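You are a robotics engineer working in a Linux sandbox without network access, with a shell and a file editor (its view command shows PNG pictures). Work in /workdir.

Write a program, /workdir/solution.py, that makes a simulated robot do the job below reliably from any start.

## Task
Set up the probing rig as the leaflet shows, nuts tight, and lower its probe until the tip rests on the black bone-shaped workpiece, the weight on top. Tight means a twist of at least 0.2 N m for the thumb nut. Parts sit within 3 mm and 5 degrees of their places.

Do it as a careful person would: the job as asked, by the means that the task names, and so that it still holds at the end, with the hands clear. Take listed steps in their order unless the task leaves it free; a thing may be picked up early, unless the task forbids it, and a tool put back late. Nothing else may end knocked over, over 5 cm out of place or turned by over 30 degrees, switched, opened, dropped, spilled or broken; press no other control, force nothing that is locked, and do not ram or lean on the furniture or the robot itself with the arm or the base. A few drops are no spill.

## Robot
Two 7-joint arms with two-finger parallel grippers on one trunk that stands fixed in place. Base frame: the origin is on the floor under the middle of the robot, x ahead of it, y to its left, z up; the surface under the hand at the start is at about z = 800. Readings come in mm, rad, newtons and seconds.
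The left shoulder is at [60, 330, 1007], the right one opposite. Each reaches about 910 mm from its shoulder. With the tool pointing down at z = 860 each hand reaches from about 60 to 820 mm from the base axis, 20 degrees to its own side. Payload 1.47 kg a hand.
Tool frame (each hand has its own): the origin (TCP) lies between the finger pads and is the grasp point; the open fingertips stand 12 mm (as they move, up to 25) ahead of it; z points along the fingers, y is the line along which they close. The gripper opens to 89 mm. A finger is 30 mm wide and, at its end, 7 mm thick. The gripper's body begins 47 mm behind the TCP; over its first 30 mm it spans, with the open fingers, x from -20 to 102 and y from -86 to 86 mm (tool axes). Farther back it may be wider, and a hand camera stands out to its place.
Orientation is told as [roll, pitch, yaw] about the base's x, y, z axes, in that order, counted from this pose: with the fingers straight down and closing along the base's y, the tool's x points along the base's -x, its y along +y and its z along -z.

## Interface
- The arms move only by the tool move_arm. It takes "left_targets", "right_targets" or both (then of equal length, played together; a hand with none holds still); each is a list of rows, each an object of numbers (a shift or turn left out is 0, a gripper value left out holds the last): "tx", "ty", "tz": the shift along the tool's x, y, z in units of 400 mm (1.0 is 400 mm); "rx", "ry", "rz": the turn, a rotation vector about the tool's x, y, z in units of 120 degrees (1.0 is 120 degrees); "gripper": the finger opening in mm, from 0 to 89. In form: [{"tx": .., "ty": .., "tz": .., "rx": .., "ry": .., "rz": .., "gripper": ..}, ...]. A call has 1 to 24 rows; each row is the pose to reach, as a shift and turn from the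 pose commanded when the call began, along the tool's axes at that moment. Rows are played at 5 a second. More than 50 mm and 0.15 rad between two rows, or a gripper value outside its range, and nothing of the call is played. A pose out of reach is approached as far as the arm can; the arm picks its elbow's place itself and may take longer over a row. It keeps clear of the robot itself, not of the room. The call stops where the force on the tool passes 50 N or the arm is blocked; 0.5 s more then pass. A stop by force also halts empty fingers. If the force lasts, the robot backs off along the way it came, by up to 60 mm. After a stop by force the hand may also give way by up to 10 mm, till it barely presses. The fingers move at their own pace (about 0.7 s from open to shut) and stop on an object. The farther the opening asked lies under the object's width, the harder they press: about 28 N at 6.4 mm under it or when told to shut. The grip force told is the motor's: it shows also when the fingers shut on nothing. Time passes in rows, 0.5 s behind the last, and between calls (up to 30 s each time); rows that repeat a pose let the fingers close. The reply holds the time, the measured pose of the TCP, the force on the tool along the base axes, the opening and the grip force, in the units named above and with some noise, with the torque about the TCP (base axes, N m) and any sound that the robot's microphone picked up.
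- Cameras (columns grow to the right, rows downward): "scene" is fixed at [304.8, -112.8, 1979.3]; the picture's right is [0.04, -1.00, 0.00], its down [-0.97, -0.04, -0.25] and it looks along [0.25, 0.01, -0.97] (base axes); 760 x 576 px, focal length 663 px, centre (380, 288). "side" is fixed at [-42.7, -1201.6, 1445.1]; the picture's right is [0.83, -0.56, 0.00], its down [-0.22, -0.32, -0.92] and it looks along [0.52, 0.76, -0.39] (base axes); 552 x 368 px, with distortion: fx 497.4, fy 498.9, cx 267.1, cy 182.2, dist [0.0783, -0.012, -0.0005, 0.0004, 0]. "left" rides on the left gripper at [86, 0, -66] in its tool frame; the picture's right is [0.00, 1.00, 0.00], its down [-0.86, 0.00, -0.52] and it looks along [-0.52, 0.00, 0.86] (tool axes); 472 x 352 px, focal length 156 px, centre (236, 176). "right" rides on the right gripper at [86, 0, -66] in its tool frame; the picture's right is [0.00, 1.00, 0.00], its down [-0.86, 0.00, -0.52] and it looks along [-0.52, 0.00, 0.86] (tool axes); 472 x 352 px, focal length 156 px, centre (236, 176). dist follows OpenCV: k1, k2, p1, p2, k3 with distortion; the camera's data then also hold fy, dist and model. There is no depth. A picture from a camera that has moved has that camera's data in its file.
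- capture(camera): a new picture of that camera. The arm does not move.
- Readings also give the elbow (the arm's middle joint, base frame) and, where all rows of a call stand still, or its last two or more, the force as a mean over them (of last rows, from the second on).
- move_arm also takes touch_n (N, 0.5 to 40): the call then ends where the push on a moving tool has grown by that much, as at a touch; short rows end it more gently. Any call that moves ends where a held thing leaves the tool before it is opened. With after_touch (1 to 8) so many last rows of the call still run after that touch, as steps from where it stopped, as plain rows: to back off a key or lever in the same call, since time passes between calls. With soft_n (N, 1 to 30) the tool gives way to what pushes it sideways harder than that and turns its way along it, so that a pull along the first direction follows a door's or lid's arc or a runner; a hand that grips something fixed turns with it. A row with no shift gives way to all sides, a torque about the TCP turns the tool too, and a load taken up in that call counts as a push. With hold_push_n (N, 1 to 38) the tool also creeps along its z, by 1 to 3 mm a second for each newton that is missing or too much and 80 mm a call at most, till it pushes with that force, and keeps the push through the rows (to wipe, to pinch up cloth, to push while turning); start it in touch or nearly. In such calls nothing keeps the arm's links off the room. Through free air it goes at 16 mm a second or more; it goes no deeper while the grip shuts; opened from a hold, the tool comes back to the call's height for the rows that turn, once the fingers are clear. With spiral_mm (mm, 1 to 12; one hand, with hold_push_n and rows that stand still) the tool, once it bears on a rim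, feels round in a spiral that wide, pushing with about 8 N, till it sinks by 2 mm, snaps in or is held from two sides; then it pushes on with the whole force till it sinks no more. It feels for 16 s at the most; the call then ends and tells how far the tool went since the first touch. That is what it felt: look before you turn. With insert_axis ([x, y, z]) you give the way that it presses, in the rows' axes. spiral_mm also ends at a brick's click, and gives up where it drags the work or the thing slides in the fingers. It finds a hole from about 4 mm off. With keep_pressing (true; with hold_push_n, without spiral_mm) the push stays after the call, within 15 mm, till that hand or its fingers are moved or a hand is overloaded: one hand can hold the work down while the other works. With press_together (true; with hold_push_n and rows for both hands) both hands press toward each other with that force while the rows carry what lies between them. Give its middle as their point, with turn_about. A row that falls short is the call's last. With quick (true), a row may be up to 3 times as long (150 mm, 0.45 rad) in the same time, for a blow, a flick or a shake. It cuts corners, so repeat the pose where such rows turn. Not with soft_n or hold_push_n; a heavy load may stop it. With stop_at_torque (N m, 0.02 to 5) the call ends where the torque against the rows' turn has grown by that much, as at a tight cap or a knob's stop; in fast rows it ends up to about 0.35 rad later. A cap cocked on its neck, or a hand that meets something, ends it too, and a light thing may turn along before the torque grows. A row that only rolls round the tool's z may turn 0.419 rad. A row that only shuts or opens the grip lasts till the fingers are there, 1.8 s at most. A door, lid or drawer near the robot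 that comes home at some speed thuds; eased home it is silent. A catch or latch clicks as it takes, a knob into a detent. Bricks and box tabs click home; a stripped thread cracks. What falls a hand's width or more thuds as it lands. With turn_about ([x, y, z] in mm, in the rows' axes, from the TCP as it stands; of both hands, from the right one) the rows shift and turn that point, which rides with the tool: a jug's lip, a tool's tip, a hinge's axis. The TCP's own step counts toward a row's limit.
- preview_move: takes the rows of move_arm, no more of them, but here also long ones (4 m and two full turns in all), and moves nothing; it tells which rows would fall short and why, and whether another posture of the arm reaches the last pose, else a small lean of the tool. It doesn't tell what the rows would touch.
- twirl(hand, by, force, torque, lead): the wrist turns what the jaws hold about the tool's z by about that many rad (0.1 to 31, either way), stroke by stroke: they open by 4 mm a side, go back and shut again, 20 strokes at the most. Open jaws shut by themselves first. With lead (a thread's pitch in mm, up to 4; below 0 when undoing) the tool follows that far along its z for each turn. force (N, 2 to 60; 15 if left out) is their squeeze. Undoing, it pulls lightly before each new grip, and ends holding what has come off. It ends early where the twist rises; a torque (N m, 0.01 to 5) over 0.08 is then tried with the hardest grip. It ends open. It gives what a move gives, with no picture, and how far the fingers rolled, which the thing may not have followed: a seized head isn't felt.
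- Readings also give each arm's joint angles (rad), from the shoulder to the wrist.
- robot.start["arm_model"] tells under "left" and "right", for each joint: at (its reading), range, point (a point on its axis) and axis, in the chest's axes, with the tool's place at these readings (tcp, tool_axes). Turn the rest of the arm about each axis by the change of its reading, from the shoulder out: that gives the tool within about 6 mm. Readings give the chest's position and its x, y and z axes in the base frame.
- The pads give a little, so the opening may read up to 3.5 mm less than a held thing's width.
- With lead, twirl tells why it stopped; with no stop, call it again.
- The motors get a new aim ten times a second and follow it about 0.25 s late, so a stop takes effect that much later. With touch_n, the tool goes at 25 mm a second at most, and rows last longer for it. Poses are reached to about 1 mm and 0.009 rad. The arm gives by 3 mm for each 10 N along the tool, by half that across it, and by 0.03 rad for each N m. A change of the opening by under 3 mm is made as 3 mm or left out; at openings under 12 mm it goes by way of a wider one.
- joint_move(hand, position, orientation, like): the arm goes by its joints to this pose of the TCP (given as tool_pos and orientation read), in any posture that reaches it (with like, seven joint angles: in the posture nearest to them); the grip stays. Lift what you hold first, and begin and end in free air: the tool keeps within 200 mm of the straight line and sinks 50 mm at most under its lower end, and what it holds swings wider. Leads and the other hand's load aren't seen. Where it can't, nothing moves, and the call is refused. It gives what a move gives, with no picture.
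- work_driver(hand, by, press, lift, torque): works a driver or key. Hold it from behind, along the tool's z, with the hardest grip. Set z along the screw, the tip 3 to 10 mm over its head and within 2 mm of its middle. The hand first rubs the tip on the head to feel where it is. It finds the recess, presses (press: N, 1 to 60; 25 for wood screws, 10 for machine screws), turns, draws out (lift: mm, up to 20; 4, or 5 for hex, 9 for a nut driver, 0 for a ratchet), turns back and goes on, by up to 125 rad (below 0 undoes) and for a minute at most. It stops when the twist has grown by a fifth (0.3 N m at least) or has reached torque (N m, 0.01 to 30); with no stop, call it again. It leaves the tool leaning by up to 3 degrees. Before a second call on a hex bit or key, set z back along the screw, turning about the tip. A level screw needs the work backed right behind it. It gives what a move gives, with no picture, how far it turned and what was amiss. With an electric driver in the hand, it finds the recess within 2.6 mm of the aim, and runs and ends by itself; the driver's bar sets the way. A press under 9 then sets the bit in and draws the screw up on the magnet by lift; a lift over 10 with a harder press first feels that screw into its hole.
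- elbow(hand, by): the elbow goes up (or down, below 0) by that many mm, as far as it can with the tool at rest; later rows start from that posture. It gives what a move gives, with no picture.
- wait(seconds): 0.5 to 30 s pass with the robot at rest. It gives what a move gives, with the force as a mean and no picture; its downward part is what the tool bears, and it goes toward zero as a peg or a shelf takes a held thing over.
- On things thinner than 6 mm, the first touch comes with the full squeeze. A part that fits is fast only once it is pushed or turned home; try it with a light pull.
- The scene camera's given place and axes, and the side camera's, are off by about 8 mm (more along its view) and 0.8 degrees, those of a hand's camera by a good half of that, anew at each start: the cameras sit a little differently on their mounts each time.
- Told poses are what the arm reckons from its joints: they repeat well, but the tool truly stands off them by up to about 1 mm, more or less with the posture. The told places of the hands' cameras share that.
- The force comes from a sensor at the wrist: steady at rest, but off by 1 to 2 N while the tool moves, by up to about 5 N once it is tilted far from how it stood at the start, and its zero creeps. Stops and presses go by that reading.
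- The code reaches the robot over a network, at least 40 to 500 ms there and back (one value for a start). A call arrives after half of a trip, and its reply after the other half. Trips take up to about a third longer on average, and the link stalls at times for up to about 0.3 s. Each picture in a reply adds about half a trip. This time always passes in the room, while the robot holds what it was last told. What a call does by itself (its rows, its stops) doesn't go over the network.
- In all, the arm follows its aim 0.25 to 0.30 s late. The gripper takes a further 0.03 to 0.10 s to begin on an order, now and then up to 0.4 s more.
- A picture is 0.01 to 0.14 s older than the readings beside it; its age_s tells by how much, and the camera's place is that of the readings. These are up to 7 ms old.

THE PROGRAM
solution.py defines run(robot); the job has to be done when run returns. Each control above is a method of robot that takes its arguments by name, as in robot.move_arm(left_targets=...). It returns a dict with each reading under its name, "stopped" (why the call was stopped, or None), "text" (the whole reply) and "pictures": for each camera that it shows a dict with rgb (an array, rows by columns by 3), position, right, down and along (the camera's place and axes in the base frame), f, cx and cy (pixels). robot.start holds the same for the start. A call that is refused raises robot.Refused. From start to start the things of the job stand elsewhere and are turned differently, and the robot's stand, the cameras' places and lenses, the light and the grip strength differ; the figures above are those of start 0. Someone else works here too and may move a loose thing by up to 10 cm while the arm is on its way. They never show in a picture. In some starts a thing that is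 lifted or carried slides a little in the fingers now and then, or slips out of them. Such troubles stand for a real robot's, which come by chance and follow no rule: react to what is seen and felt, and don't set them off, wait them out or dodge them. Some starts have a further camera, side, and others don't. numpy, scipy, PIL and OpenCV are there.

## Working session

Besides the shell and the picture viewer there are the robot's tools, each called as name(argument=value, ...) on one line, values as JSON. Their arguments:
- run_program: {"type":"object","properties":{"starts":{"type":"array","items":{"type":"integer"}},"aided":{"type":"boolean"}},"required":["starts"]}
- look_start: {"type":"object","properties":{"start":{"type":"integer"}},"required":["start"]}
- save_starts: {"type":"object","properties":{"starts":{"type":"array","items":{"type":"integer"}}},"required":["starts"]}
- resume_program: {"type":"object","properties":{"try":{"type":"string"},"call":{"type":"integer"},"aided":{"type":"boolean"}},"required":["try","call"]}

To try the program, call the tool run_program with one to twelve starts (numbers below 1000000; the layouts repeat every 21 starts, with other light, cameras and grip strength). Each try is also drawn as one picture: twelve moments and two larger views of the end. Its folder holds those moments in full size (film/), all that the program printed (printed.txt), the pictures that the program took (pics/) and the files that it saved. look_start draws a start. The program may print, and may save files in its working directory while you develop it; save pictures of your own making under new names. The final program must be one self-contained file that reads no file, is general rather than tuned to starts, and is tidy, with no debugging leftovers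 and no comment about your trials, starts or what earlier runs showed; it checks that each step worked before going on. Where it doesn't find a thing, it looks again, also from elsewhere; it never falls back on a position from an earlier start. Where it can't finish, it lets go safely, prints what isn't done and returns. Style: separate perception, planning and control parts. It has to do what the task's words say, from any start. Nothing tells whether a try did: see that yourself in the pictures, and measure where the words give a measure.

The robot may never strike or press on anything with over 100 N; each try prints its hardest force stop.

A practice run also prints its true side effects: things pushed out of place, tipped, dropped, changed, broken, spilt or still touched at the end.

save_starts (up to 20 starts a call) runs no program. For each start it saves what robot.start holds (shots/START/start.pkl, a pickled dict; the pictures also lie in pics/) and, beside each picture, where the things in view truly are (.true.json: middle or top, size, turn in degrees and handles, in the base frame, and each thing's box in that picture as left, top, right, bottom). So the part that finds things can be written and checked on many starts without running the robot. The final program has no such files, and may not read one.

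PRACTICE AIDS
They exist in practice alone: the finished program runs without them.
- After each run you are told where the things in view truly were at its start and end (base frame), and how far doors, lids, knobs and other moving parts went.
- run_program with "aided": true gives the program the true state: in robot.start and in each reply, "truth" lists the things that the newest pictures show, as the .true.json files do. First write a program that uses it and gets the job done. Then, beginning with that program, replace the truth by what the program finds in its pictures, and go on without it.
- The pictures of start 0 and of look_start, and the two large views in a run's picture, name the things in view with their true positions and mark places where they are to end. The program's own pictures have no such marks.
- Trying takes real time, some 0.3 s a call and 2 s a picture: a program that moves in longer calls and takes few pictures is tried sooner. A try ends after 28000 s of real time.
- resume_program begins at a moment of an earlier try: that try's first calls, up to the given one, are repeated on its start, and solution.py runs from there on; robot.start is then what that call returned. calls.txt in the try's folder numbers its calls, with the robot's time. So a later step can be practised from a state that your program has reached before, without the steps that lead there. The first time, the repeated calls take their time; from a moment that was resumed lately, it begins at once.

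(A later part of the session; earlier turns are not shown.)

```bash
cd /workdir && cp solution.py dev/solution_029.py && cat src/d_planning.py | head -340
```

```text
# ======================================================================================================================
# Planning
# ======================================================================================================================

# A price, then the room beside and under the fingers, then the room beside and under the rest of the hand.
CLEARANCES = ((3.0, 1.5, 1.2, 6.0, 4.0), (1.0, 3.0, 1.2, 9.0, 7.0), (0.4, 4.5, 1.2, 13.5, 11.0), (0.2, 6.0, 1.2, 19.5, 16.0),
              (0.0, 6.0, 3.0, 19.5, 16.0))
PICK_GAP, RELEASE_GAP, TIPPING_GAP = 12.0, 9.0, 58.0
RESTING_PLACE = np.array([300.0, 480.0, 1080.0])
NEAREST_REACH, EASY_REACH, SCREWING_REACH = 300.0, 660.0, 688.0
LONGEST_DRAG, WIDE_OPEN = 46.0, 88.0

# A price for a part that has, within some distance of it, something of more than some height.
CRAMPS = ((2.0, 7.5, 4.0), (1.5, 15.0, 4.0), (0.7, 22.5, 4.0), (0.7, 30.0, 12.0), (1.0, 45.0, 45.0), (0.5, 75.0, 45.0),
          (0.5, 120.0, 60.0))

# Small turns about the tool's x and y, with a price, by which the hand may stand askew where nothing better is in reach.
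SQUARE = [(0.0, 0.0, 0.0)]
PICK_SKEWS = SQUARE + [(side * angle, 0.0, 0.7 + 8.0 * angle) for side in (-1, 1) for angle in (0.05, 0.1, 0.2, 0.4, 0.6)]
NUT_SKEWS = SQUARE + [(*(angle * way), 90.0 * angle) for angle in (0.025, 0.05) for way in circle(1.0, count=8)]


class Arm:
    """The kinematics of one arm, worked out for many postures at once."""

    def __init__(self, start, hand):
        model = start["arm_model"][hand]
        chest = pose(start["chest position"], rotation_from_axes(start["chest axes"]))
        self.zero = np.array(model["at"])
        self.low, self.high = np.transpose(model["range"]) + [[0.06], [-0.06]]
        self.low[3] = 0.55
        self.points, self.axes = apply(chest, model["point"]), unit(np.array(model["axis"]) @ chest[:3, :3].T)
        self.tool = chest @ pose(model["tcp"], rotation_from_axes(model["tool_axes"]))
        self.shoulder = self.points[0]
        self.roll_sense = np.sign(self.axes[6] @ self.tool[:3, 2])
        self.rest = pose(RESTING_PLACE * [1.0, np.sign(self.shoulder[1]), 1.0], tool_rotation(0.0))
        self.pillars = np.array([self.shoulder, chest[:3, 3], self.shoulder, self.rest[:3, 3]])
        self.pillars[2:, 1] *= -1.0
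        self.crosses = np.cross(np.eye(3), self.axes[:, None])

    def forward(self, joints):
        """The tool's poses, and a point on each joint's axis with that axis."""
        change = (joints - self.zero)[..., None, None]
        spins = np.eye(3) + np.sin(change) * self.crosses + (1 - np.cos(change)) * (self.crosses @ self.crosses)
        rotation, shift, points, axes = np.tile(np.eye(3), (len(joints), 1, 1)), 0.0, [], []
        for k in range(7):
            points.append(rotation @ self.points[k] + shift)
            axes.append(rotation @ self.axes[k])
            rotation = rotation @ spins[:, k]
            shift = points[k] - rotation @ self.points[k]
        return pose(shift, rotation) @ self.tool, np.stack(points, 1), np.stack(axes, 1)

    def solve(self, tools, near=None):
        """Postures for the tool poses, and how awkward each is (infinite where there is none)."""
        joints = self._guess(tools) if near is None else np.tile(near, (len(tools), 1)) if near.ndim == 1 else near
        steps = 24 if near is None else 12
        for step in range(steps + 1):
            reached, points, axes = self.forward(joints)
            error = np.c_[(tools[:, :3, 3] - reached[:, :3, 3]) / 300,
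                          np.cross(reached[:, :3, :3], tools[:, :3, :3], axis=1).sum(2) / 2]
            if step == steps:
                break
            effect = np.concatenate([np.cross(axes, reached[:, None, :3, 3] - points) / 300, axes], 2)
            effect[:, 2] *= 0.5
            pull = -joints * [0, 0, 1.0, 0, 0.05, 0, 0] * (near is None and step < steps - 8)
            wanted = error - np.einsum("nji,nj->ni", effect, pull)
            damping = np.eye(6) * (2e-4 + 0.02 * np.sum(error ** 2, 1))[:, None, None]
            change = pull + (effect @ np.linalg.solve(np.swapaxes(effect, 1, 2) @ effect + damping, wanted[..., None]))[..., 0]
            change[:, 2] *= 0.5
            joints = joints + change * np.minimum(1.0, 0.5 / (np.abs(change).max(1, keepdims=True) + 1e-9))
            if near is None:
                joints[:, 6] = (joints[:, 6] + np.pi) % (2 * np.pi) - np.pi
            joints[:, :6] = np.clip(joints[:, :6], self.low[:6], self.high[:6])
        size = np.abs(joints)
        awkward = (5.0 * np.maximum(1.05 - joints[:, 3], 0.0) + 5.0 * np.maximum(joints[:, 3] - 2.75, 0.0)
                   + 0.12 * size[:, 6] + 3.0 * np.maximum(size[:, 6] - 2.5, 0.0) + 0.5 * size[:, 2]
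                   + 0.4 * size[:, 4] * np.exp(-joints[:, 5] ** 2) + 3.0 * np.maximum(size[:, 4] - 2.2, 0.0))
        parallel = np.sum(reached[:, :3, :3] * tools[:, :3, :3], (1, 2)) > 2.9
        exact = parallel & (np.linalg.norm(error, axis=1) < 3e-3) & (size[:, 6] < self.high[6])
        return joints, np.where(exact & self._clear_of_robot(points), awkward, np.inf)

    def _clear_of_robot(self, points):
        """Whether forearm and wrist keep away from the arm's foot, the trunk, and the other arm's foot and hand."""
        spine = np.stack([points[:, 3], (points[:, 3] + points[:, 5]) / 2, points[:, 5], points[:, 6]], 1)
        room = apart(spine[:, :, None], self.pillars) - [170.0, 150.0, 220.0, 220.0]
        room[..., 0] += np.maximum(spine[..., 2] - self.shoulder[2] - 60.0, 0.0) * 2.0
        return room.min((1, 2)) > 0.0

    def _guess(self, tools):
        outward = tools[:, :3, 3] - 200.0 * tools[:, :3, 2] - self.shoulder
        joints = np.tile([0.0, 0.2, 0.0, 1.8, 0.0, 1.0, 0.0], (len(tools), 1))
        joints[:, 0] = np.sign(self.axes[0, 2]) * np.arctan2(outward[:, 1], outward[:, 0])
        reached = self.forward(joints)[0]
        rest = np.swapaxes(swing(reached[:, :3, 2], tools[:, :3, 2]) @ reached[:, :3, :3], 1, 2) @ tools[:, :3, :3]
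        joints[:, 6] = self.roll_sense * heading(rest)
        return joints

    def forearm(self, joints):
        """Points under the wrist and the forearm."""
        points = self.forward(joints)[1]
        spine = points[:, 5:6] + np.array([0.0, 0.15, 0.3, 0.5])[:, None] * (points[:, 3:4] - points[:, 5:6])
        rim = np.vstack([at_height(circle(60.0, count=8), -45.0), [[0.0, 0.0, -70.0]]])
        return (spine[:, :, None] + rim).reshape(len(joints), -1, 3)


@functools.cache
def hand_skin(opening):
    """Points on the fingers and on the rest of the hand, in the tool's frame."""
    return np.float32(box_skin(finger_boxes(opening), 6.5)), np.float32(box_skin(housing_boxes(opening), 13.0))


@functools.cache
def hand_corners(width, gap):
    """The outermost corners of fingers that hold something this wide, and of the hand when they are opened from it."""
    boxes = finger_boxes(width)[::3] + housing_boxes(width + gap)[:6]
    return np.float32(np.vstack([lattice(x, y, z[1:]) for x, y, z in boxes]))


def crowding(terrain, tools, opening):
    """A cost for how near the hand comes to things at each pose; infinite where it would touch."""
    fingers, housing = hand_skin(round(opening))
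    cost, left = np.full(len(tools), np.inf), np.arange(len(tools))
    tools = np.float32(tools)
    left = left[terrain.headroom(apply(tools, np.vstack([fingers[::9], housing[::9]])), 1.5) > 0.0]
    fingers, housing = apply(tools[left], fingers), apply(tools[left], housing)
    clear = np.arange(len(left))
    for price, finger_margin, finger_room, housing_margin, housing_room in CLEARANCES:
        clear = clear[terrain.headroom(fingers[clear], finger_margin) > finger_room]
        clear = clear[terrain.headroom(housing[clear], housing_margin) > housing_room]
        cost[left[clear]] = price
    return cost


def travel_room(terrain, tools, opening, load=(), margin=19.5):
    """How far the hand and its load stay above the things round them."""
    points = np.vstack([*(skin[::2] for skin in hand_skin(round(opening))), np.reshape(load, (-1, 3))])
    return terrain.headroom(apply(tools, points), margin)


def plan_route(arm, terrain, start, goal, opening, load=()):
    """Postures to pass through, the last being the goal, so that straight moves of the joints stay clear, or None."""
    def clear(route, margin, wanted):
        path = np.vstack([np.linspace(a, b, int(np.abs(b - a).max() / 0.02) + 2)
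                          for a, b in itertools.pairwise([start] + route)])
        tools = arm.forward(path)[0]
        room = np.minimum(travel_room(terrain, tools, opening, load, margin), terrain.headroom(arm.forearm(path), margin))
        from_ends = np.minimum(*(np.linalg.norm(tools[:, :3, 3] - tools[k, :3, 3], axis=1) for k in (0, -1)))
        return np.all(room > np.minimum(min(room[0], room[-1], 12.0) - 4.0 + 0.2 * from_ends, wanted))

    @functools.cache
    def lifted(end, height):
        joints = (start, goal)[end]
        tool = arm.forward(joints[None])[0]
        inward = unit((arm.shoulder - tool[0, :3, 3]) * [1, 1, 0])
        postures, costs = arm.solve(shifted(tool, height * UP + np.outer([0.0, 0.4, 0.8, 1.3], height * inward)), joints)
        return [postures[np.argmax(costs < 3.0)]] if height and np.any(costs < 3.0) else []

    folded = [np.r_[joints[0], -0.4, 0.0, 1.75, joints[4:]] for joints in (start, goal)]
    heights = sorted(itertools.product((0.0, 50.0, 100.0, 170.0, 250.0), repeat=2), key=sum)
    rooms = (19.5, 35.0), (19.5, 15.0), (12.0, 15.0), (7.5, 10.0)
    for room, middle, (leave, arrive) in itertools.product(rooms, ([], folded), heights):
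        route = lifted(0, leave) + middle + lifted(1, arrive) + [goal]
        if clear(route, *room):
            return route
    return None


def plan_view(arm, terrain, target, facing, distance, lean, opening, load=()):
    """A tool pose and posture from which the hand's camera sees the target well, or None."""
    options = lattice(np.radians([0, -20, 20, -45, 45, -75, 75, -110, 110]), np.radians([0, 12, 24, 36, -10]),
                      [0.0, 30.0, 60.0, 100.0, 150.0])
    rotations = tool_rotation(facing + options[:, 0], lean + options[:, 1])
    offsets = CAMERA_PLACE + np.outer(distance + options[:, 2], [-0.34, 0.0, 0.94])
    tools = pose(target - np.einsum("nij,nj->ni", rotations, offsets), rotations)
    free = np.flatnonzero(travel_room(terrain, tools, opening, load) > 15.0)
    if not len(free):
        return None
    joints, costs = arm.solve(tools[free])
    costs = 0.5 * costs + np.abs(options[free]) @ [1.0, 1.5, 0.015]
    costs[terrain.headroom(arm.forearm(joints), 19.5) < 20.0] = np.inf
    best = np.argmin(costs)
    return (tools[free[best]], joints[best]) if np.isfinite(costs[best]) else None


def plan_perch(arm, terrain, tool, joints, least, opening, load=()):
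    """The lowest pose and posture, at least so far over a tool pose, that the arm can travel to and from."""
    options = lattice(least + np.arange(0.0, 160.0, 12.0), [0.0, 6.0, 14.0, 28.0, 50.0])
    inward = unit((arm.shoulder - tool[:3, 3]) * [1, 1, 0])
    tools = shifted(tool, np.outer(options[:, 0], UP) + np.outer(options[:, 1], inward))
    postures, costs = arm.solve(tools, joints)
    costs = 0.3 * costs + options @ [0.02, 0.1]
    costs[travel_room(terrain, tools, opening, load) < 12.0] = np.inf
    if not np.isfinite(costs.min()):
        raise Setback("there is no room for the hand over the place")
    return tools[costs.argmin()], postures[costs.argmin()]


class Grasps:
    """The ways to hold a shape: tool poses in its frame, with pinch points, widths and costs."""

    def __init__(self, shape):
        self.shape = shape
        rows = []
        for grip in shape.grips:
            facings = [grip.angle] if shape.round else [grip.angle, grip.angle + np.pi]
            leans = np.radians(np.arange(-175.0, 181.0, 5.0))
            for lean in leans[np.abs(leans) <= grip.most_lean]:
                for tool, height, cost in self._pad_places(grip, lean):
                    rows += [(pose([*grip.place, 0.0], about("z", facing)) @ tool, [*grip.place, height], grip.width,
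                              grip.price + cost) for facing in facings]
        rows += [] if shape.round else self._by_the_faces()
        self.tools, self.pinches, self.widths, self.costs = (np.array(column) for column in zip(*rows))
        self.axial = (self.tools[:, 2, 2] < -0.999) & (apart(self.tools[:, :3, 3], np.zeros(3)) < 0.5)

    def _by_the_faces(self):
        """Grasps on a flat part's rim with the pads on its two faces, for when it stands on its edge."""
        shape, rows = self.shape, []
        for point, tangent in zip(*walk(shape.outlines[0], 10.0)[:2]):
            rim, inward = np.r_[point, shape.height / 2], np.array([-tangent[1], tangent[0], 0.0])
            along, across, _ = np.abs(rim - shape.anchor)
            if along < 50.0 and abs(inward[1]) > 0.9:
                for angle, side in itertools.product((-0.5, 0.0, 0.5), (-1.0, 1.0)):
                    axis = about("z", angle) @ [0.0, np.sign(inward[1]), 0.0]
                    tool = pose(rim + 11.0 * inward - finger_reach(shape.height) * axis,
                                np.stack([np.cross(side * UP, axis), side * UP, axis], 1))
                    rows.append((tool, rim + 5.0 * inward, shape.height, 1.0 + along / 50 + (shape.breadth / 2 - across) / 6))
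        return rows

    def _pad_places(self, grip, lean):
        """Places of the pads on the grip's line, each with the height of the contact and a cost for a weak hold."""
        tip, rotation = finger_reach(grip.width), tool_rotation(0.0, lean)
        side = 1.0 if lean >= 0.0 else -1.0
        corners = np.array([[-15.0, 0.0, tip], [15.0, 0.0, tip]]) @ rotation.T
        line = at_height(np.zeros((1, 2)), 0.0) + np.outer(np.arange(grip.low + 0.5, grip.high), UP)
        centred = np.max(side * (corners[:, 0] - (tip - 9.0) * rotation[0, 2]))
        reaches = [centred] + [reach for reach in {4.4, min(9.0, grip.width / 2 - 1.6), grip.width / 2 - 1.6}
                               if self.shape.round and reach < centred - 1.0]
        step = 2.0 if grip.high - grip.low < 30.0 else 3.0
        lowest = 1.7 if abs(lean) < np.pi / 2 else self.shape.height - 1.7 - np.ptp(corners[:, 2])
        for reach in reaches:
            for level in np.arange(grip.low - 30.0 + (lowest - grip.low) % step, grip.high, step):
                tool = pose([side * (reach - np.max(side * corners[:, 0])), 0.0, level - corners[:, 2].min()], rotation)
                x, _, z = apply(inverse(tool), line).T
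                inset = np.clip(np.minimum(15.0 - np.abs(x), np.minimum(tip - z, z - tip + 26.0)), 0.0, 5.0)
                if inset.sum() > (7.0 if abs(lean) > 1.9 else 11.0) and apply(inverse(tool), self.shape.skin)[:, 2].min() > -38.0:
                    height = inset @ line[:, 2] / inset.sum()
                    lever = np.linalg.norm(np.r_[grip.place, height] - self.shape.anchor)
                    yield tool, height, (20.0 + 0.4 * lever) / inset.sum() + 0.03 * abs(reach - centred)


grasps_of = functools.cache(Grasps)


def same_poses(shape, frame):
    """The poses in which a shape takes up the same room."""
    if not shape.round:
        return frame @ pose(np.zeros(3), about("z", [0.0, np.pi][:1 + shape.reversible]))
    across = unit(np.cross(UP, frame[:3, 2]) + [0.0, 1e-4, 0.0])
    across = unit(across - (across @ frame[:3, 2]) * frame[:3, 2])
    frame = pose(frame[:3, 3], np.stack([np.cross(across, frame[:3, 2]), across, frame[:3, 2]], 1))
    if abs(frame[2, 2]) > 0.9:
        rolls = np.arange(0.0, 360.0, 15.0)
    else:
        rolls = np.add.outer([0.0, 180.0], [0.0, -5.0, 5.0, -15.0, 15.0, -30.0, 30.0]).ravel()
    poses = frame @ pose(np.zeros(3), about("z", np.radians(rolls)))
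    if shape.reversible and frame[2, 2] < 0.9:
        poses = np.vstack([poses, poses @ pose(shape.height * UP, about("x", np.pi))])
    return poses


@dataclass
class Stance:
    """How the hand stands at a part: the part's pose, the tool's pose and the arm's posture."""

    part: np.ndarray
    tool: np.ndarray
    joints: np.ndarray


class Station:
    """A place where a part rests or is to go, with the cost of each grasp there for each arm.

    `depth` is how far the part has to go straight up to be free, and `gap` how much wider than the part the fingers
    open. Grasps that are not along the part's axis cost `off_axis` more, and so do tool poses near `shunned` ones."""

    def __init__(self, shape, frame, arms, terrain, depth, gap, skews=SQUARE, off_axis=0.0, shunned=()):
        self.frame, self.arms, self.terrain, self.depth, self.gap = frame, arms, terrain, depth, gap
        self.grasps = grasps = grasps_of(shape)
        skews, self.parts = np.array(skews), same_poses(shape, frame)
        pinches = np.einsum("gij,gj->gi", inverse(grasps.tools)[:, :3], np.c_[grasps.pinches, np.ones(len(grasps.costs))])
        spins = turn(np.c_[skews[:, :2], np.zeros(len(skews))])
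        self.holds = np.float32(grasps.tools[:, None] @ pose(pinches[:, None] - np.einsum("sij,gj->gsi", spins, pinches), spins))
        self.prices = np.float32(np.stack([self._first_sift(np.float32(part) @ self.holds, shunned) + skews[:, 2]
                                           for part in self.parts], 1))
        self.prices[~grasps.axial] += off_axis
        self.floor = self.prices.min((1, 2))
        self.costs = np.full((len(arms), len(grasps.costs)), np.nan)
        self.stances = {}

    def _first_sift(self, tools, shunned):
        """A price for the hand's lean, or infinity where one of its outermost corners would plainly hit something."""
        leans = np.arccos(np.clip(-tools[..., 2, 2], -1.0, 1.0))
        camera_low = np.maximum(-tools[..., 2, 0], 0.0)
        prices = 0.8 * leans + 1.5 * camera_low ** 2 + 2.5 * np.maximum(leans - 0.9, 0.0) * (self.grasps.shape is PROBE)
        prices[(leans > 1.7) | (camera_low > 0.8)] = np.inf
        for width in np.unique(self.grasps.widths):
            chosen = np.isfinite(prices) & (self.grasps.widths == width)[:, None]
            corners = apply(tools[chosen], hand_corners(width, self.gap))
            prices[chosen] += np.where(self.terrain.headroom(corners, 1.5) > 1.2, 0.0, np.inf)
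        for tool in shunned:
            prices += 1.5 * ((np.linalg.norm(tools[..., :3, 3] - tool[:3, 3], axis=-1) < 15.0)
                             & (np.sum(tools[..., :3, :3] * tool[:3, :3], (-1, -2)) > 2.8))
        return prices

    def rate(self, grasps):
        """The costs of these grasps here, for each arm."""
        fresh = grasps[np.isnan(self.costs[0, grasps])]
        self.costs[:, fresh] = np.inf
        rows, parts, skews = np.nonzero(np.isfinite(self.prices[fresh]))
        rows = fresh[rows]
        tools, prices = self.parts[parts] @ self.holds[rows, skews], self.prices[rows, parts, skews]
        for width in np.unique(self.grasps.widths[rows]):
            same = self.grasps.widths[rows] == width
            prices[same] += np.maximum(*(crowding(self.terrain, tools[same], width + gap) for gap in (0.0, self.gap)))
        for number, arm in enumerate(self.arms):
            wrists = tools[:, :3, 3] - 247.0 * tools[:, :3, 2]
            near = np.flatnonzero(np.isfinite(prices) & (np.linalg.norm(wrists - arm.shoulder, axis=1) < 730.0))
            if not len(near):
                continue
            joints, awkward = arm.solve(tools[near])
            awkward = np.maximum(awkward, arm.solve(raised(tools[near], max(self.depth + 8.0, 30.0)), joints)[1])
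            awkward[self.terrain.headroom(arm.forearm(joints), 19.5) < 10.0] = np.inf
            for k, posture, cost in zip(near, joints, prices[near] + 0.5 * awkward):
                if cost < self.costs[number, rows[k]]:
                    self.costs[number, rows[k]] = cost
                    self.stances[number, rows[k]] = Stance(self.parts[parts[k]], tools[k].copy(), posture.copy())
        return self.costs[:, grasps]


@dataclass
```

```bash
cd /workdir && cat src/d_planning.py | tail -n +341
```

```text
class Move:
    """One arm takes a part from one station to another in one grasp."""

    cost: float
    arm: int
    grasp: int
    source: Station
    target: Station

    @property
    def pick(self):
        return self.source.stances[self.arm, self.grasp]

    @property
    def place(self):
        return self.target.stances[self.arm, self.grasp]

    @property
    def width(self):
        return self.source.grasps.widths[self.grasp]

    @property
    def hold(self):
        """The part's pose in the tool's frame."""
        return inverse(self.source.grasps.tools[self.grasp])

    def placing(self, frame, hold):
        """The tool's pose that sets the part, held as it now is, in a new frame of the target."""
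        askew = self.hold @ inverse(self.place.part) @ self.place.tool
        return frame @ inverse(self.target.frame) @ self.place.part @ inverse(hold) @ askew


def plan_move(source, target, limit=np.inf):
    """The cheapest move between two stations that costs less than `limit`, or None."""
    grasps = source.grasps
    floor = grasps.costs + source.floor + target.floor
    order = np.argsort(floor)
    best = None
    for batch in np.array_split(order, len(order) // 24 + 1):
        batch = batch[floor[batch] + 0.3 < limit]
        if not len(batch):
            break
        batch = batch[np.isfinite(source.rate(batch).min(0))]
        costs = grasps.costs[batch] + source.rate(batch) + target.rate(batch)
        if len(batch) and costs.min() < limit:
            arm, k = np.unravel_index(costs.argmin(), costs.shape)
            limit = costs.min()
            best = Move(limit, int(arm), int(batch[k]), source, target)
    return best


def free_spots(bench, terrain, arms, near, size, count=3):
    """Roomy spots on the table, within easy reach and not far from a point."""
    points = apply(bench, lattice(np.arange(-290.0, 100.0, 15.0), np.arange(-510.0, 560.0, 15.0), [0.0]))
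    rooms = np.zeros(len(points))
    for radius in np.arange(12.0, 200.0, 12.0):
        rings = points[:, None] + at_height(circle(radius, count=int(radius / 2) + 6), 0.0)
        rooms[(rooms == radius - 12.0) & (terrain.height(rings, 7.5).max(1) <= TABLE_LEVEL + 0.5)] = radius
    arm = min(arms, key=lambda one: np.linalg.norm(one.shoulder - near))
    reach = np.linalg.norm((points - arm.shoulder)[:, :2], axis=1)
    costs = np.abs(reach - 420.0) / 100 + np.linalg.norm(points - near, axis=1) / 250 - np.minimum(rooms, size + 100.0) / 35
    costs[(rooms < size + 15.0) | (reach < 230.0)] = np.inf
    spots = []
    while len(spots) < count and np.isfinite(costs.min()):
        spots.append(points[costs.argmin()])
        costs[np.linalg.norm(points - spots[-1], axis=1) < 110.0] = np.inf
    return spots


def rest_stations(shape, spots, arms, terrain, lying):
    """Stations where a part can be stood or laid on the table.

    A flat part is laid down by leaning it past its balance, so that it falls on its face as the fingers open wide."""
    gap, rotations = RELEASE_GAP, np.eye(3)[None]
    if not shape.round:
        rotations = about("z", np.arange(4 if shape.reversible else 8) * np.pi / 4)
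        if lying:
            slope = np.arctan2(shape.breadth, shape.height) - 0.25
            gap, rotations = TIPPING_GAP, np.vstack([rotations @ about("x", side * slope) for side in (-1.0, 1.0)])
    elif lying:
        rotations = about("z", np.arange(6 if shape.reversible else 12) * np.pi / 6) @ about("y", np.pi / 2)
    if not spots or shape in ((ROUND, WEIGHT) if lying else (PROBE,)):
        return []
    return [Station(shape, frame, arms, terrain, 0.0, gap) for frame in resting_poses(shape, np.array(spots), rotations)]


def plan_transfer(source, goal, rests):
    """The first move on the cheapest way to the goal: straight there, or by way of one or two rests on the table.

    `rests(lying)` gives the stations at which the part can be stood or laid down."""
    rest_price, dear = 3.0, 14.0
    best = plan_move(source, goal, dear)
    limit = best.cost if best else 3 * dear
    onward = {}
    for lying in (False, True)[:1 + source.grasps.shape.round]:
        if limit < (rest_price + 2.5) * (1 + lying) and not (lying and not onward):
            break
        standing = dict(onward)
        for rest in rests(lying):
            first = plan_move(source, rest, min(dear, limit - rest_price - 1.0))
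            if lying and first is None:
                continue
            ways = [(goal, 0.0)] + [(station, cost + rest_price) for station, cost in standing.items()]
            onward[rest] = np.inf
            for station, cost in ways:
                move = plan_move(rest, station, min(dear, onward[rest] - cost, limit - cost - rest_price))
                onward[rest] = move.cost + cost if move else onward[rest]
            if first and first.cost + rest_price + onward[rest] < limit:
                best, limit = first, first.cost + rest_price + onward[rest]
    return best


def ways_out(part, terrain, arms, snags):
    """Straight shifts that are open to a part, each with a cost for how far it then still is from lying free.

    `snags` are places where it could not be grasped."""
    cell, half = 4.0, 70
    shifts = lattice(*[np.arange(-half, half + 1) * cell] * 2, [0.0])
    skin = part.skin[np.argsort(part.skin[:, 2])[:int(0.6 * len(part.skin))]]
    skins, centres = np.float32(skin[::len(skin) // 80 + 1] + shifts[:, None]), part.centre + shifts
    overlaps = -terrain.headroom(skins, -3.0).reshape(2 * half + 1, -1)
    shut = overlaps > max(overlaps[half, half], 0.0) + 1.5
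    reaches = np.min([apart(centres, arm.shoulder) for arm in arms], 0)
    cramped = np.maximum(np.maximum(reaches - EASY_REACH, NEAREST_REACH - reaches), 0.0) / 30
    for price, margin, height in CRAMPS:
        cramped += price * (terrain.height(skins, margin).max(1) > terrain.height(centres) + height)
    for snag in snags:
        cramped += 1.5 * np.exp(-(apart(centres, snag) / 50.0) ** 2)
    cramped = remaining = np.float32(np.where(shut, 99.0, cramped.reshape(shut.shape)))
    for _ in range(2 * half):
        remaining = np.where(shut, remaining, np.minimum(remaining, cv2.erode(remaining, np.ones((3, 3))) + 0.012 * cell))
    lengths = np.arange(1, half // 2) * cell
    rays = circle(1.0, count=24)[:, None] * lengths[:, None]
    cells = tuple(np.moveaxis(np.int32(np.rint(rays / cell)) + half, -1, 0))
    costs = np.minimum(cramped, remaining + 0.5)[cells] + 0.003 * lengths
    usable = (np.cumsum(shut[cells], 1) == 0) & (np.arange(len(lengths)) % 3 == 0) & (lengths > 10.0)
    return at_height(rays[usable], 0.0), costs[usable]


def pressing_poses(part, seed, count=2500):
    """Tool poses at which the shut fingertips lie on top of a part, with a price for leaning and being off its middle."""
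    random, skin = np.random.default_rng(seed), part.skin
    leans = at_height(random.normal(size=(count, 2)) * random.uniform(0.0, 0.6, (count, 1)), 0.0)
    rotations = turn(leans) @ tool_rotation(random.uniform(0.0, 2 * np.pi, count))
    top = skin[skin[:, 2] > skin[:, 2].max() - 1.0]
    middle = top.mean(0)
    places = middle + (random.choice(top, count) - middle) * random.uniform(0.0, 0.7, (count, 1))
    tools = pose(places + random.normal(size=(count, 3)) * 6.0 - finger_reach(0.0) * rotations[:, :, 2], rotations)
    tips = apply(tools, at_height(lattice(spaced(-15.0, 15.0, 3.0), [-6.0, 0.0, 6.0]), finger_reach(0.0)))
    rooms = tips[..., 2] - np.minimum(*(Terrain(0.0, pieces).height(tips) for pieces in ([top], part.pieces())))
    bearing = rooms < rooms.min(1, keepdims=True) + 0.7
    off_middle = apart(np.einsum("nk,nkj->nj", bearing, tips) / bearing.sum(1, keepdims=True), middle)
    prices = off_middle / min(part.shape.size, 40.0) + 0.8 * np.linalg.norm(leans, axis=1) + 0.3 / bearing.sum(1)
    return raised(tools, -rooms.min(1)), np.where(rooms.min(1) < 50.0, prices, np.inf)


def dab_targets(tool, load):
    """Tool poses round the likeliest one, from which a held part's foot may find its opening.

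    A long part's foot is most likely off because it has swung between the pads, so the tool swings to make up for it."""
    if load.shape is not PROBE:
        return shifted(np.tile(tool, (17, 1, 1)), at_height(np.vstack([[0, 0], circle(1.3, count=6), circle(2.6, count=10)]), 0))
    offsets = np.array([(4.0 * along + 2.0 * (across % 2), 3.3 * across) for along in range(-3, 4) for across in (0, -1, 1)])
    offsets = offsets[np.argsort(np.linalg.norm(offsets / [5.0, 2.0], axis=1))]
    twists = np.outer(offsets[:, 1], np.r_[tool[:3, 1], 0, 0, 0]) + np.outer(offsets[:, 0], np.r_[0, 0, 0, tool[:3, 1]]) / PROBE.anchor[2]
    return twisted(tool, twists, apply(tool, load.centre))


def righting(shape, leaning, upright, closing):
    """The motion that takes a leaning part upright once pads have squared it along their `closing` direction."""
    head, axis = apply(leaning, shape.anchor), leaning[:3, 2]
    shift = (apply(upright, shape.anchor) - head) * [1.0, 1.0, 0.0]
    shift, axis = (vector - (vector @ closing) * closing for vector in (shift, axis))
    return twisted(np.eye(4), np.r_[shift, turn_vector(swing(unit(axis), UP))], head)


class Planner:
    """Chooses which part to take next, with which arm and how."""

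    def __init__(self, world, arms):
        self.world, self.arms, self.shunned, self.snags = world, arms, [], []

    def next_move(self, step):
        """The part to move next for a step, a move for it if it can be grasped, and whether that ends in the step's place."""
        world = self.world
        in_the_way = world.in_the_way(step)
        parts = sorted(world.at_hand(step.shape),
                       key=lambda part: (part not in in_the_way, abs(part.pose[2, 2]) < 0.95, -part.support))
        blockers = [other for other in in_the_way if other.shape is not step.shape]
        if not blockers:
            for part in parts:
                if not world.lying_over(part) and (way := self._towards(step, part, world.terrain(part))):
                    return part, *way
            blockers = [other for part in parts for other in world.lying_over(part)]
            blockers += [part for part in parts if not part.shape.round and tilt(part.pose) > 0.8]
        stuck = []
        for other in blockers or self._crowding_out(step, parts):
            if move := self.clearing(other):
                return other, move, False
            stuck.append(other)
        return (stuck or parts)[0], None, False

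    def nudging(self, part):
        """How to draw a part that cannot be grasped towards more room, with the shut fingertips on top of it.

        Gives the arm's number, its stance at the start, and the shift."""
        terrain, whole = self.world.terrain(part), self.world.terrain()
        self.snags.append(Part(part.shape, part.pose))
        shifts, shift_prices = ways_out(part, terrain, self.arms, [old.centre for old in self.snags if old.shape is part.shape])
        tools, prices = pressing_poses(part, len(self.snags))
        prices += crowding(whole, raised(tools, 4.0), 0.0)
        free = np.argsort(prices)[:min(np.isfinite(prices).sum(), 900)]
        tools, prices, best, limit = tools[free], prices[free], None, np.inf
        for number, arm in enumerate(self.arms if len(tools) else ()):
            joints, awkward = arm.solve(tools)
            awkward = np.maximum(awkward, arm.solve(raised(tools, 35.0), joints)[1])
            starts = np.where(whole.headroom(arm.forearm(joints), 19.5) > 10.0, prices + 0.3 * awkward, np.inf)
            for price, shift in sorted(zip(shift_prices, shifts), key=lambda pair: pair[0]):
                left = np.argsort(starts)[:min(np.sum(starts + price < limit), 80)]
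                if not len(left):
                    break
                path = np.outer(spaced(0.0, 1.0, 12.0 / np.linalg.norm(shift))[1:], shift)
                costs = starts[left] + price + 0.5 * np.max([crowding(terrain, shifted(tools[left], way), 0.0) for way in path], 0)
                if costs.min() < limit:
                    costs += 0.1 * arm.solve(shifted(tools[left], shift + 35.0 * UP), joints[left])[1]
                if costs.min() < limit:
                    limit, k = costs.min(), left[costs.argmin()]
                    best = number, Stance(part.pose, tools[k], joints[k]), shift
        if best is None:
            raise Setback(f"there is no way to take the {part.shape.name}", part.centre)
        return best

    def cut_short(self, move):
        """The move changed so that the held part goes to a rest on the table, or else back to where it came from."""
        shape = move.source.grasps.shape
        rests = self._rests(Part(shape, move.source.frame), self.world.terrain())
        for lying in (False, True):
            costs = {rest: rest.rate(np.array([move.grasp]))[move.arm, 0] for rest in rests(lying)}
            if costs and np.isfinite(min(costs.values())):
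                return Move(move.cost, move.arm, move.grasp, move.source, min(costs, key=costs.get))
        return Move(move.cost, move.arm, move.grasp, move.source, move.source)

    def on_the_spot(self, step):
        """A move that tells how to hold a step's part where it is mounted; a nut has to be held along its axis."""
        gap, skews, off_axis = (RELEASE_GAP, NUT_SKEWS, np.inf) if step.thread else (3 * RELEASE_GAP, SQUARE, 0.0)
        seat = Station(step.shape, self.world.goal(step), self.arms, self.world.terrain(step), 0.0, gap, skews, off_axis,
                       self.shunned)
        if (move := plan_move(seat, seat)) is None:
            raise Setback(f"there is no way to take the {step.shape.name} in its place")
        return move

    def clearing(self, part):
        """A move that sets a part aside, or None."""
        terrain = self.world.terrain(part)
        rests = self._rests(part, terrain)
        for source, lying in itertools.product(self._sources(part, terrain), (False, True)):
            if moves := [move for rest in rests(lying) if (move := plan_move(source, rest))]:
                return min(moves, key=lambda move: move.cost)
        return None

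    def drawing_near(self, allowance):
        """How to drag the base by a stud that is too far off for its nut to be turned, or None.

        Gives the arm's number, its stance with one open finger behind the stud, and the pull."""
        world, terrain = self.world, self.world.terrain()
        ways = [(number, foot, (arm.shoulder - foot) * [1.0, 1.0, 0.0])
                for foot in (world.goal(stud)[:3, 3] for stud in STUDS) for number, arm in enumerate(self.arms)]
        number, foot, way = max((min(pair, key=lambda one: np.linalg.norm(one[2])) for pair in (ways[:2], ways[2:])),
                                key=lambda one: np.linalg.norm(one[2]))
        excess = np.linalg.norm(way) - SCREWING_REACH
        if excess < 0.0 or allowance < 8.0:
            return None
        turns, sides, skews, heights = lattice(np.arange(-0.75, 0.8, 0.15), [-1.0, 1.0], [0.0, 0.06, 0.12, 0.2],
                                               np.arange(62.0, 104.0, 8.0)).T
        directions = about("z", turns) @ unit(way)
        lengths = np.minimum((excess + 14.0) / np.cos(turns), allowance)
        rotations = (turn(np.cross(directions, UP) * -skews[:, None])
                     @ tool_rotation(np.arctan2(directions[:, 1], directions[:, 0]) + sides * np.pi / 2))
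        slack = 7.0 + skews * (STUD_HEIGHT - heights)
        tools = pose(foot + np.outer(heights, UP) + directions * (WIDE_OPEN / 2 - STUD.radius - slack)[:, None], rotations)
        joints, awkward = self.arms[number].solve(tools)
        costs = (crowding(terrain, tools, WIDE_OPEN) + 0.3 * awkward + 3.0 * skews + 0.04 * heights + np.abs(turns)
                 + 0.3 * np.maximum(excess - lengths * np.cos(turns), 0.0))
        costs += self.arms[number].solve(raised(tools, STUD_HEIGHT + 25.0 - heights), joints)[1] * 0.3
        rims = apply(world.base, at_height(walk(BASE_OUTLINE, 5.0)[0], 0.0)) + (directions * lengths[:, None])[:, None]
        for price, parts in ((0.5, [plate for plate in world.plates() if plate.shape is not BASE]), (0.15, world.loose)):
            beside = Terrain(0.0, [piece for part in parts for piece in part.pieces()])
            costs += price * np.sum(beside.height(rims, 3.0) > 0.0, 1)
        best = np.argmin(costs)
        if not np.isfinite(costs[best]):
            return None
        return number, Stance(world.base, tools[best], joints[best]), directions[best] * (lengths + slack)[best]

    def _crowding_out(self, step, parts):
        """The loose parts without which one of the given parts could be brought to the step's place."""
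        world = self.world
        for part, other in itertools.product(parts, world.loose):
            nearness = min(apart(other.centre, point) for point in (part.centre, world.goal(step)[:3, 3]))
            if (other is not part and nearness < part.shape.size + other.shape.size + 90.0
                    and self._towards(step, part, world.terrain(part, other))):
                yield other

    def _towards(self, step, part, terrain):
        goal, rests = self._goal(step, terrain), self._rests(part, terrain)
        for source in self._sources(part, terrain):
            if move := plan_transfer(source, goal, rests):
                return move, move.target is goal
        return None

    def _sources(self, part, terrain):
        depth = max(0.0, -terrain.headroom(part.skin, 9.0))
        for skews in (SQUARE, PICK_SKEWS):
            yield Station(part.shape, part.pose, self.arms, terrain, depth, PICK_GAP, skews, shunned=self.shunned)

    def _goal(self, step, terrain):
        return Station(step.shape, self.world.goal(step), self.arms, terrain, step.stroke, RELEASE_GAP,
                       off_axis=1.0 * (step.thread > 0.0), shunned=self.shunned)

    def _rests(self, part, terrain):
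        spots = functools.cache(lambda: free_spots(self.world.bench, terrain, self.arms, part.centre, part.shape.size))
        return functools.cache(lambda lying: rest_stations(part.shape, spots(), self.arms, terrain, lying))
```

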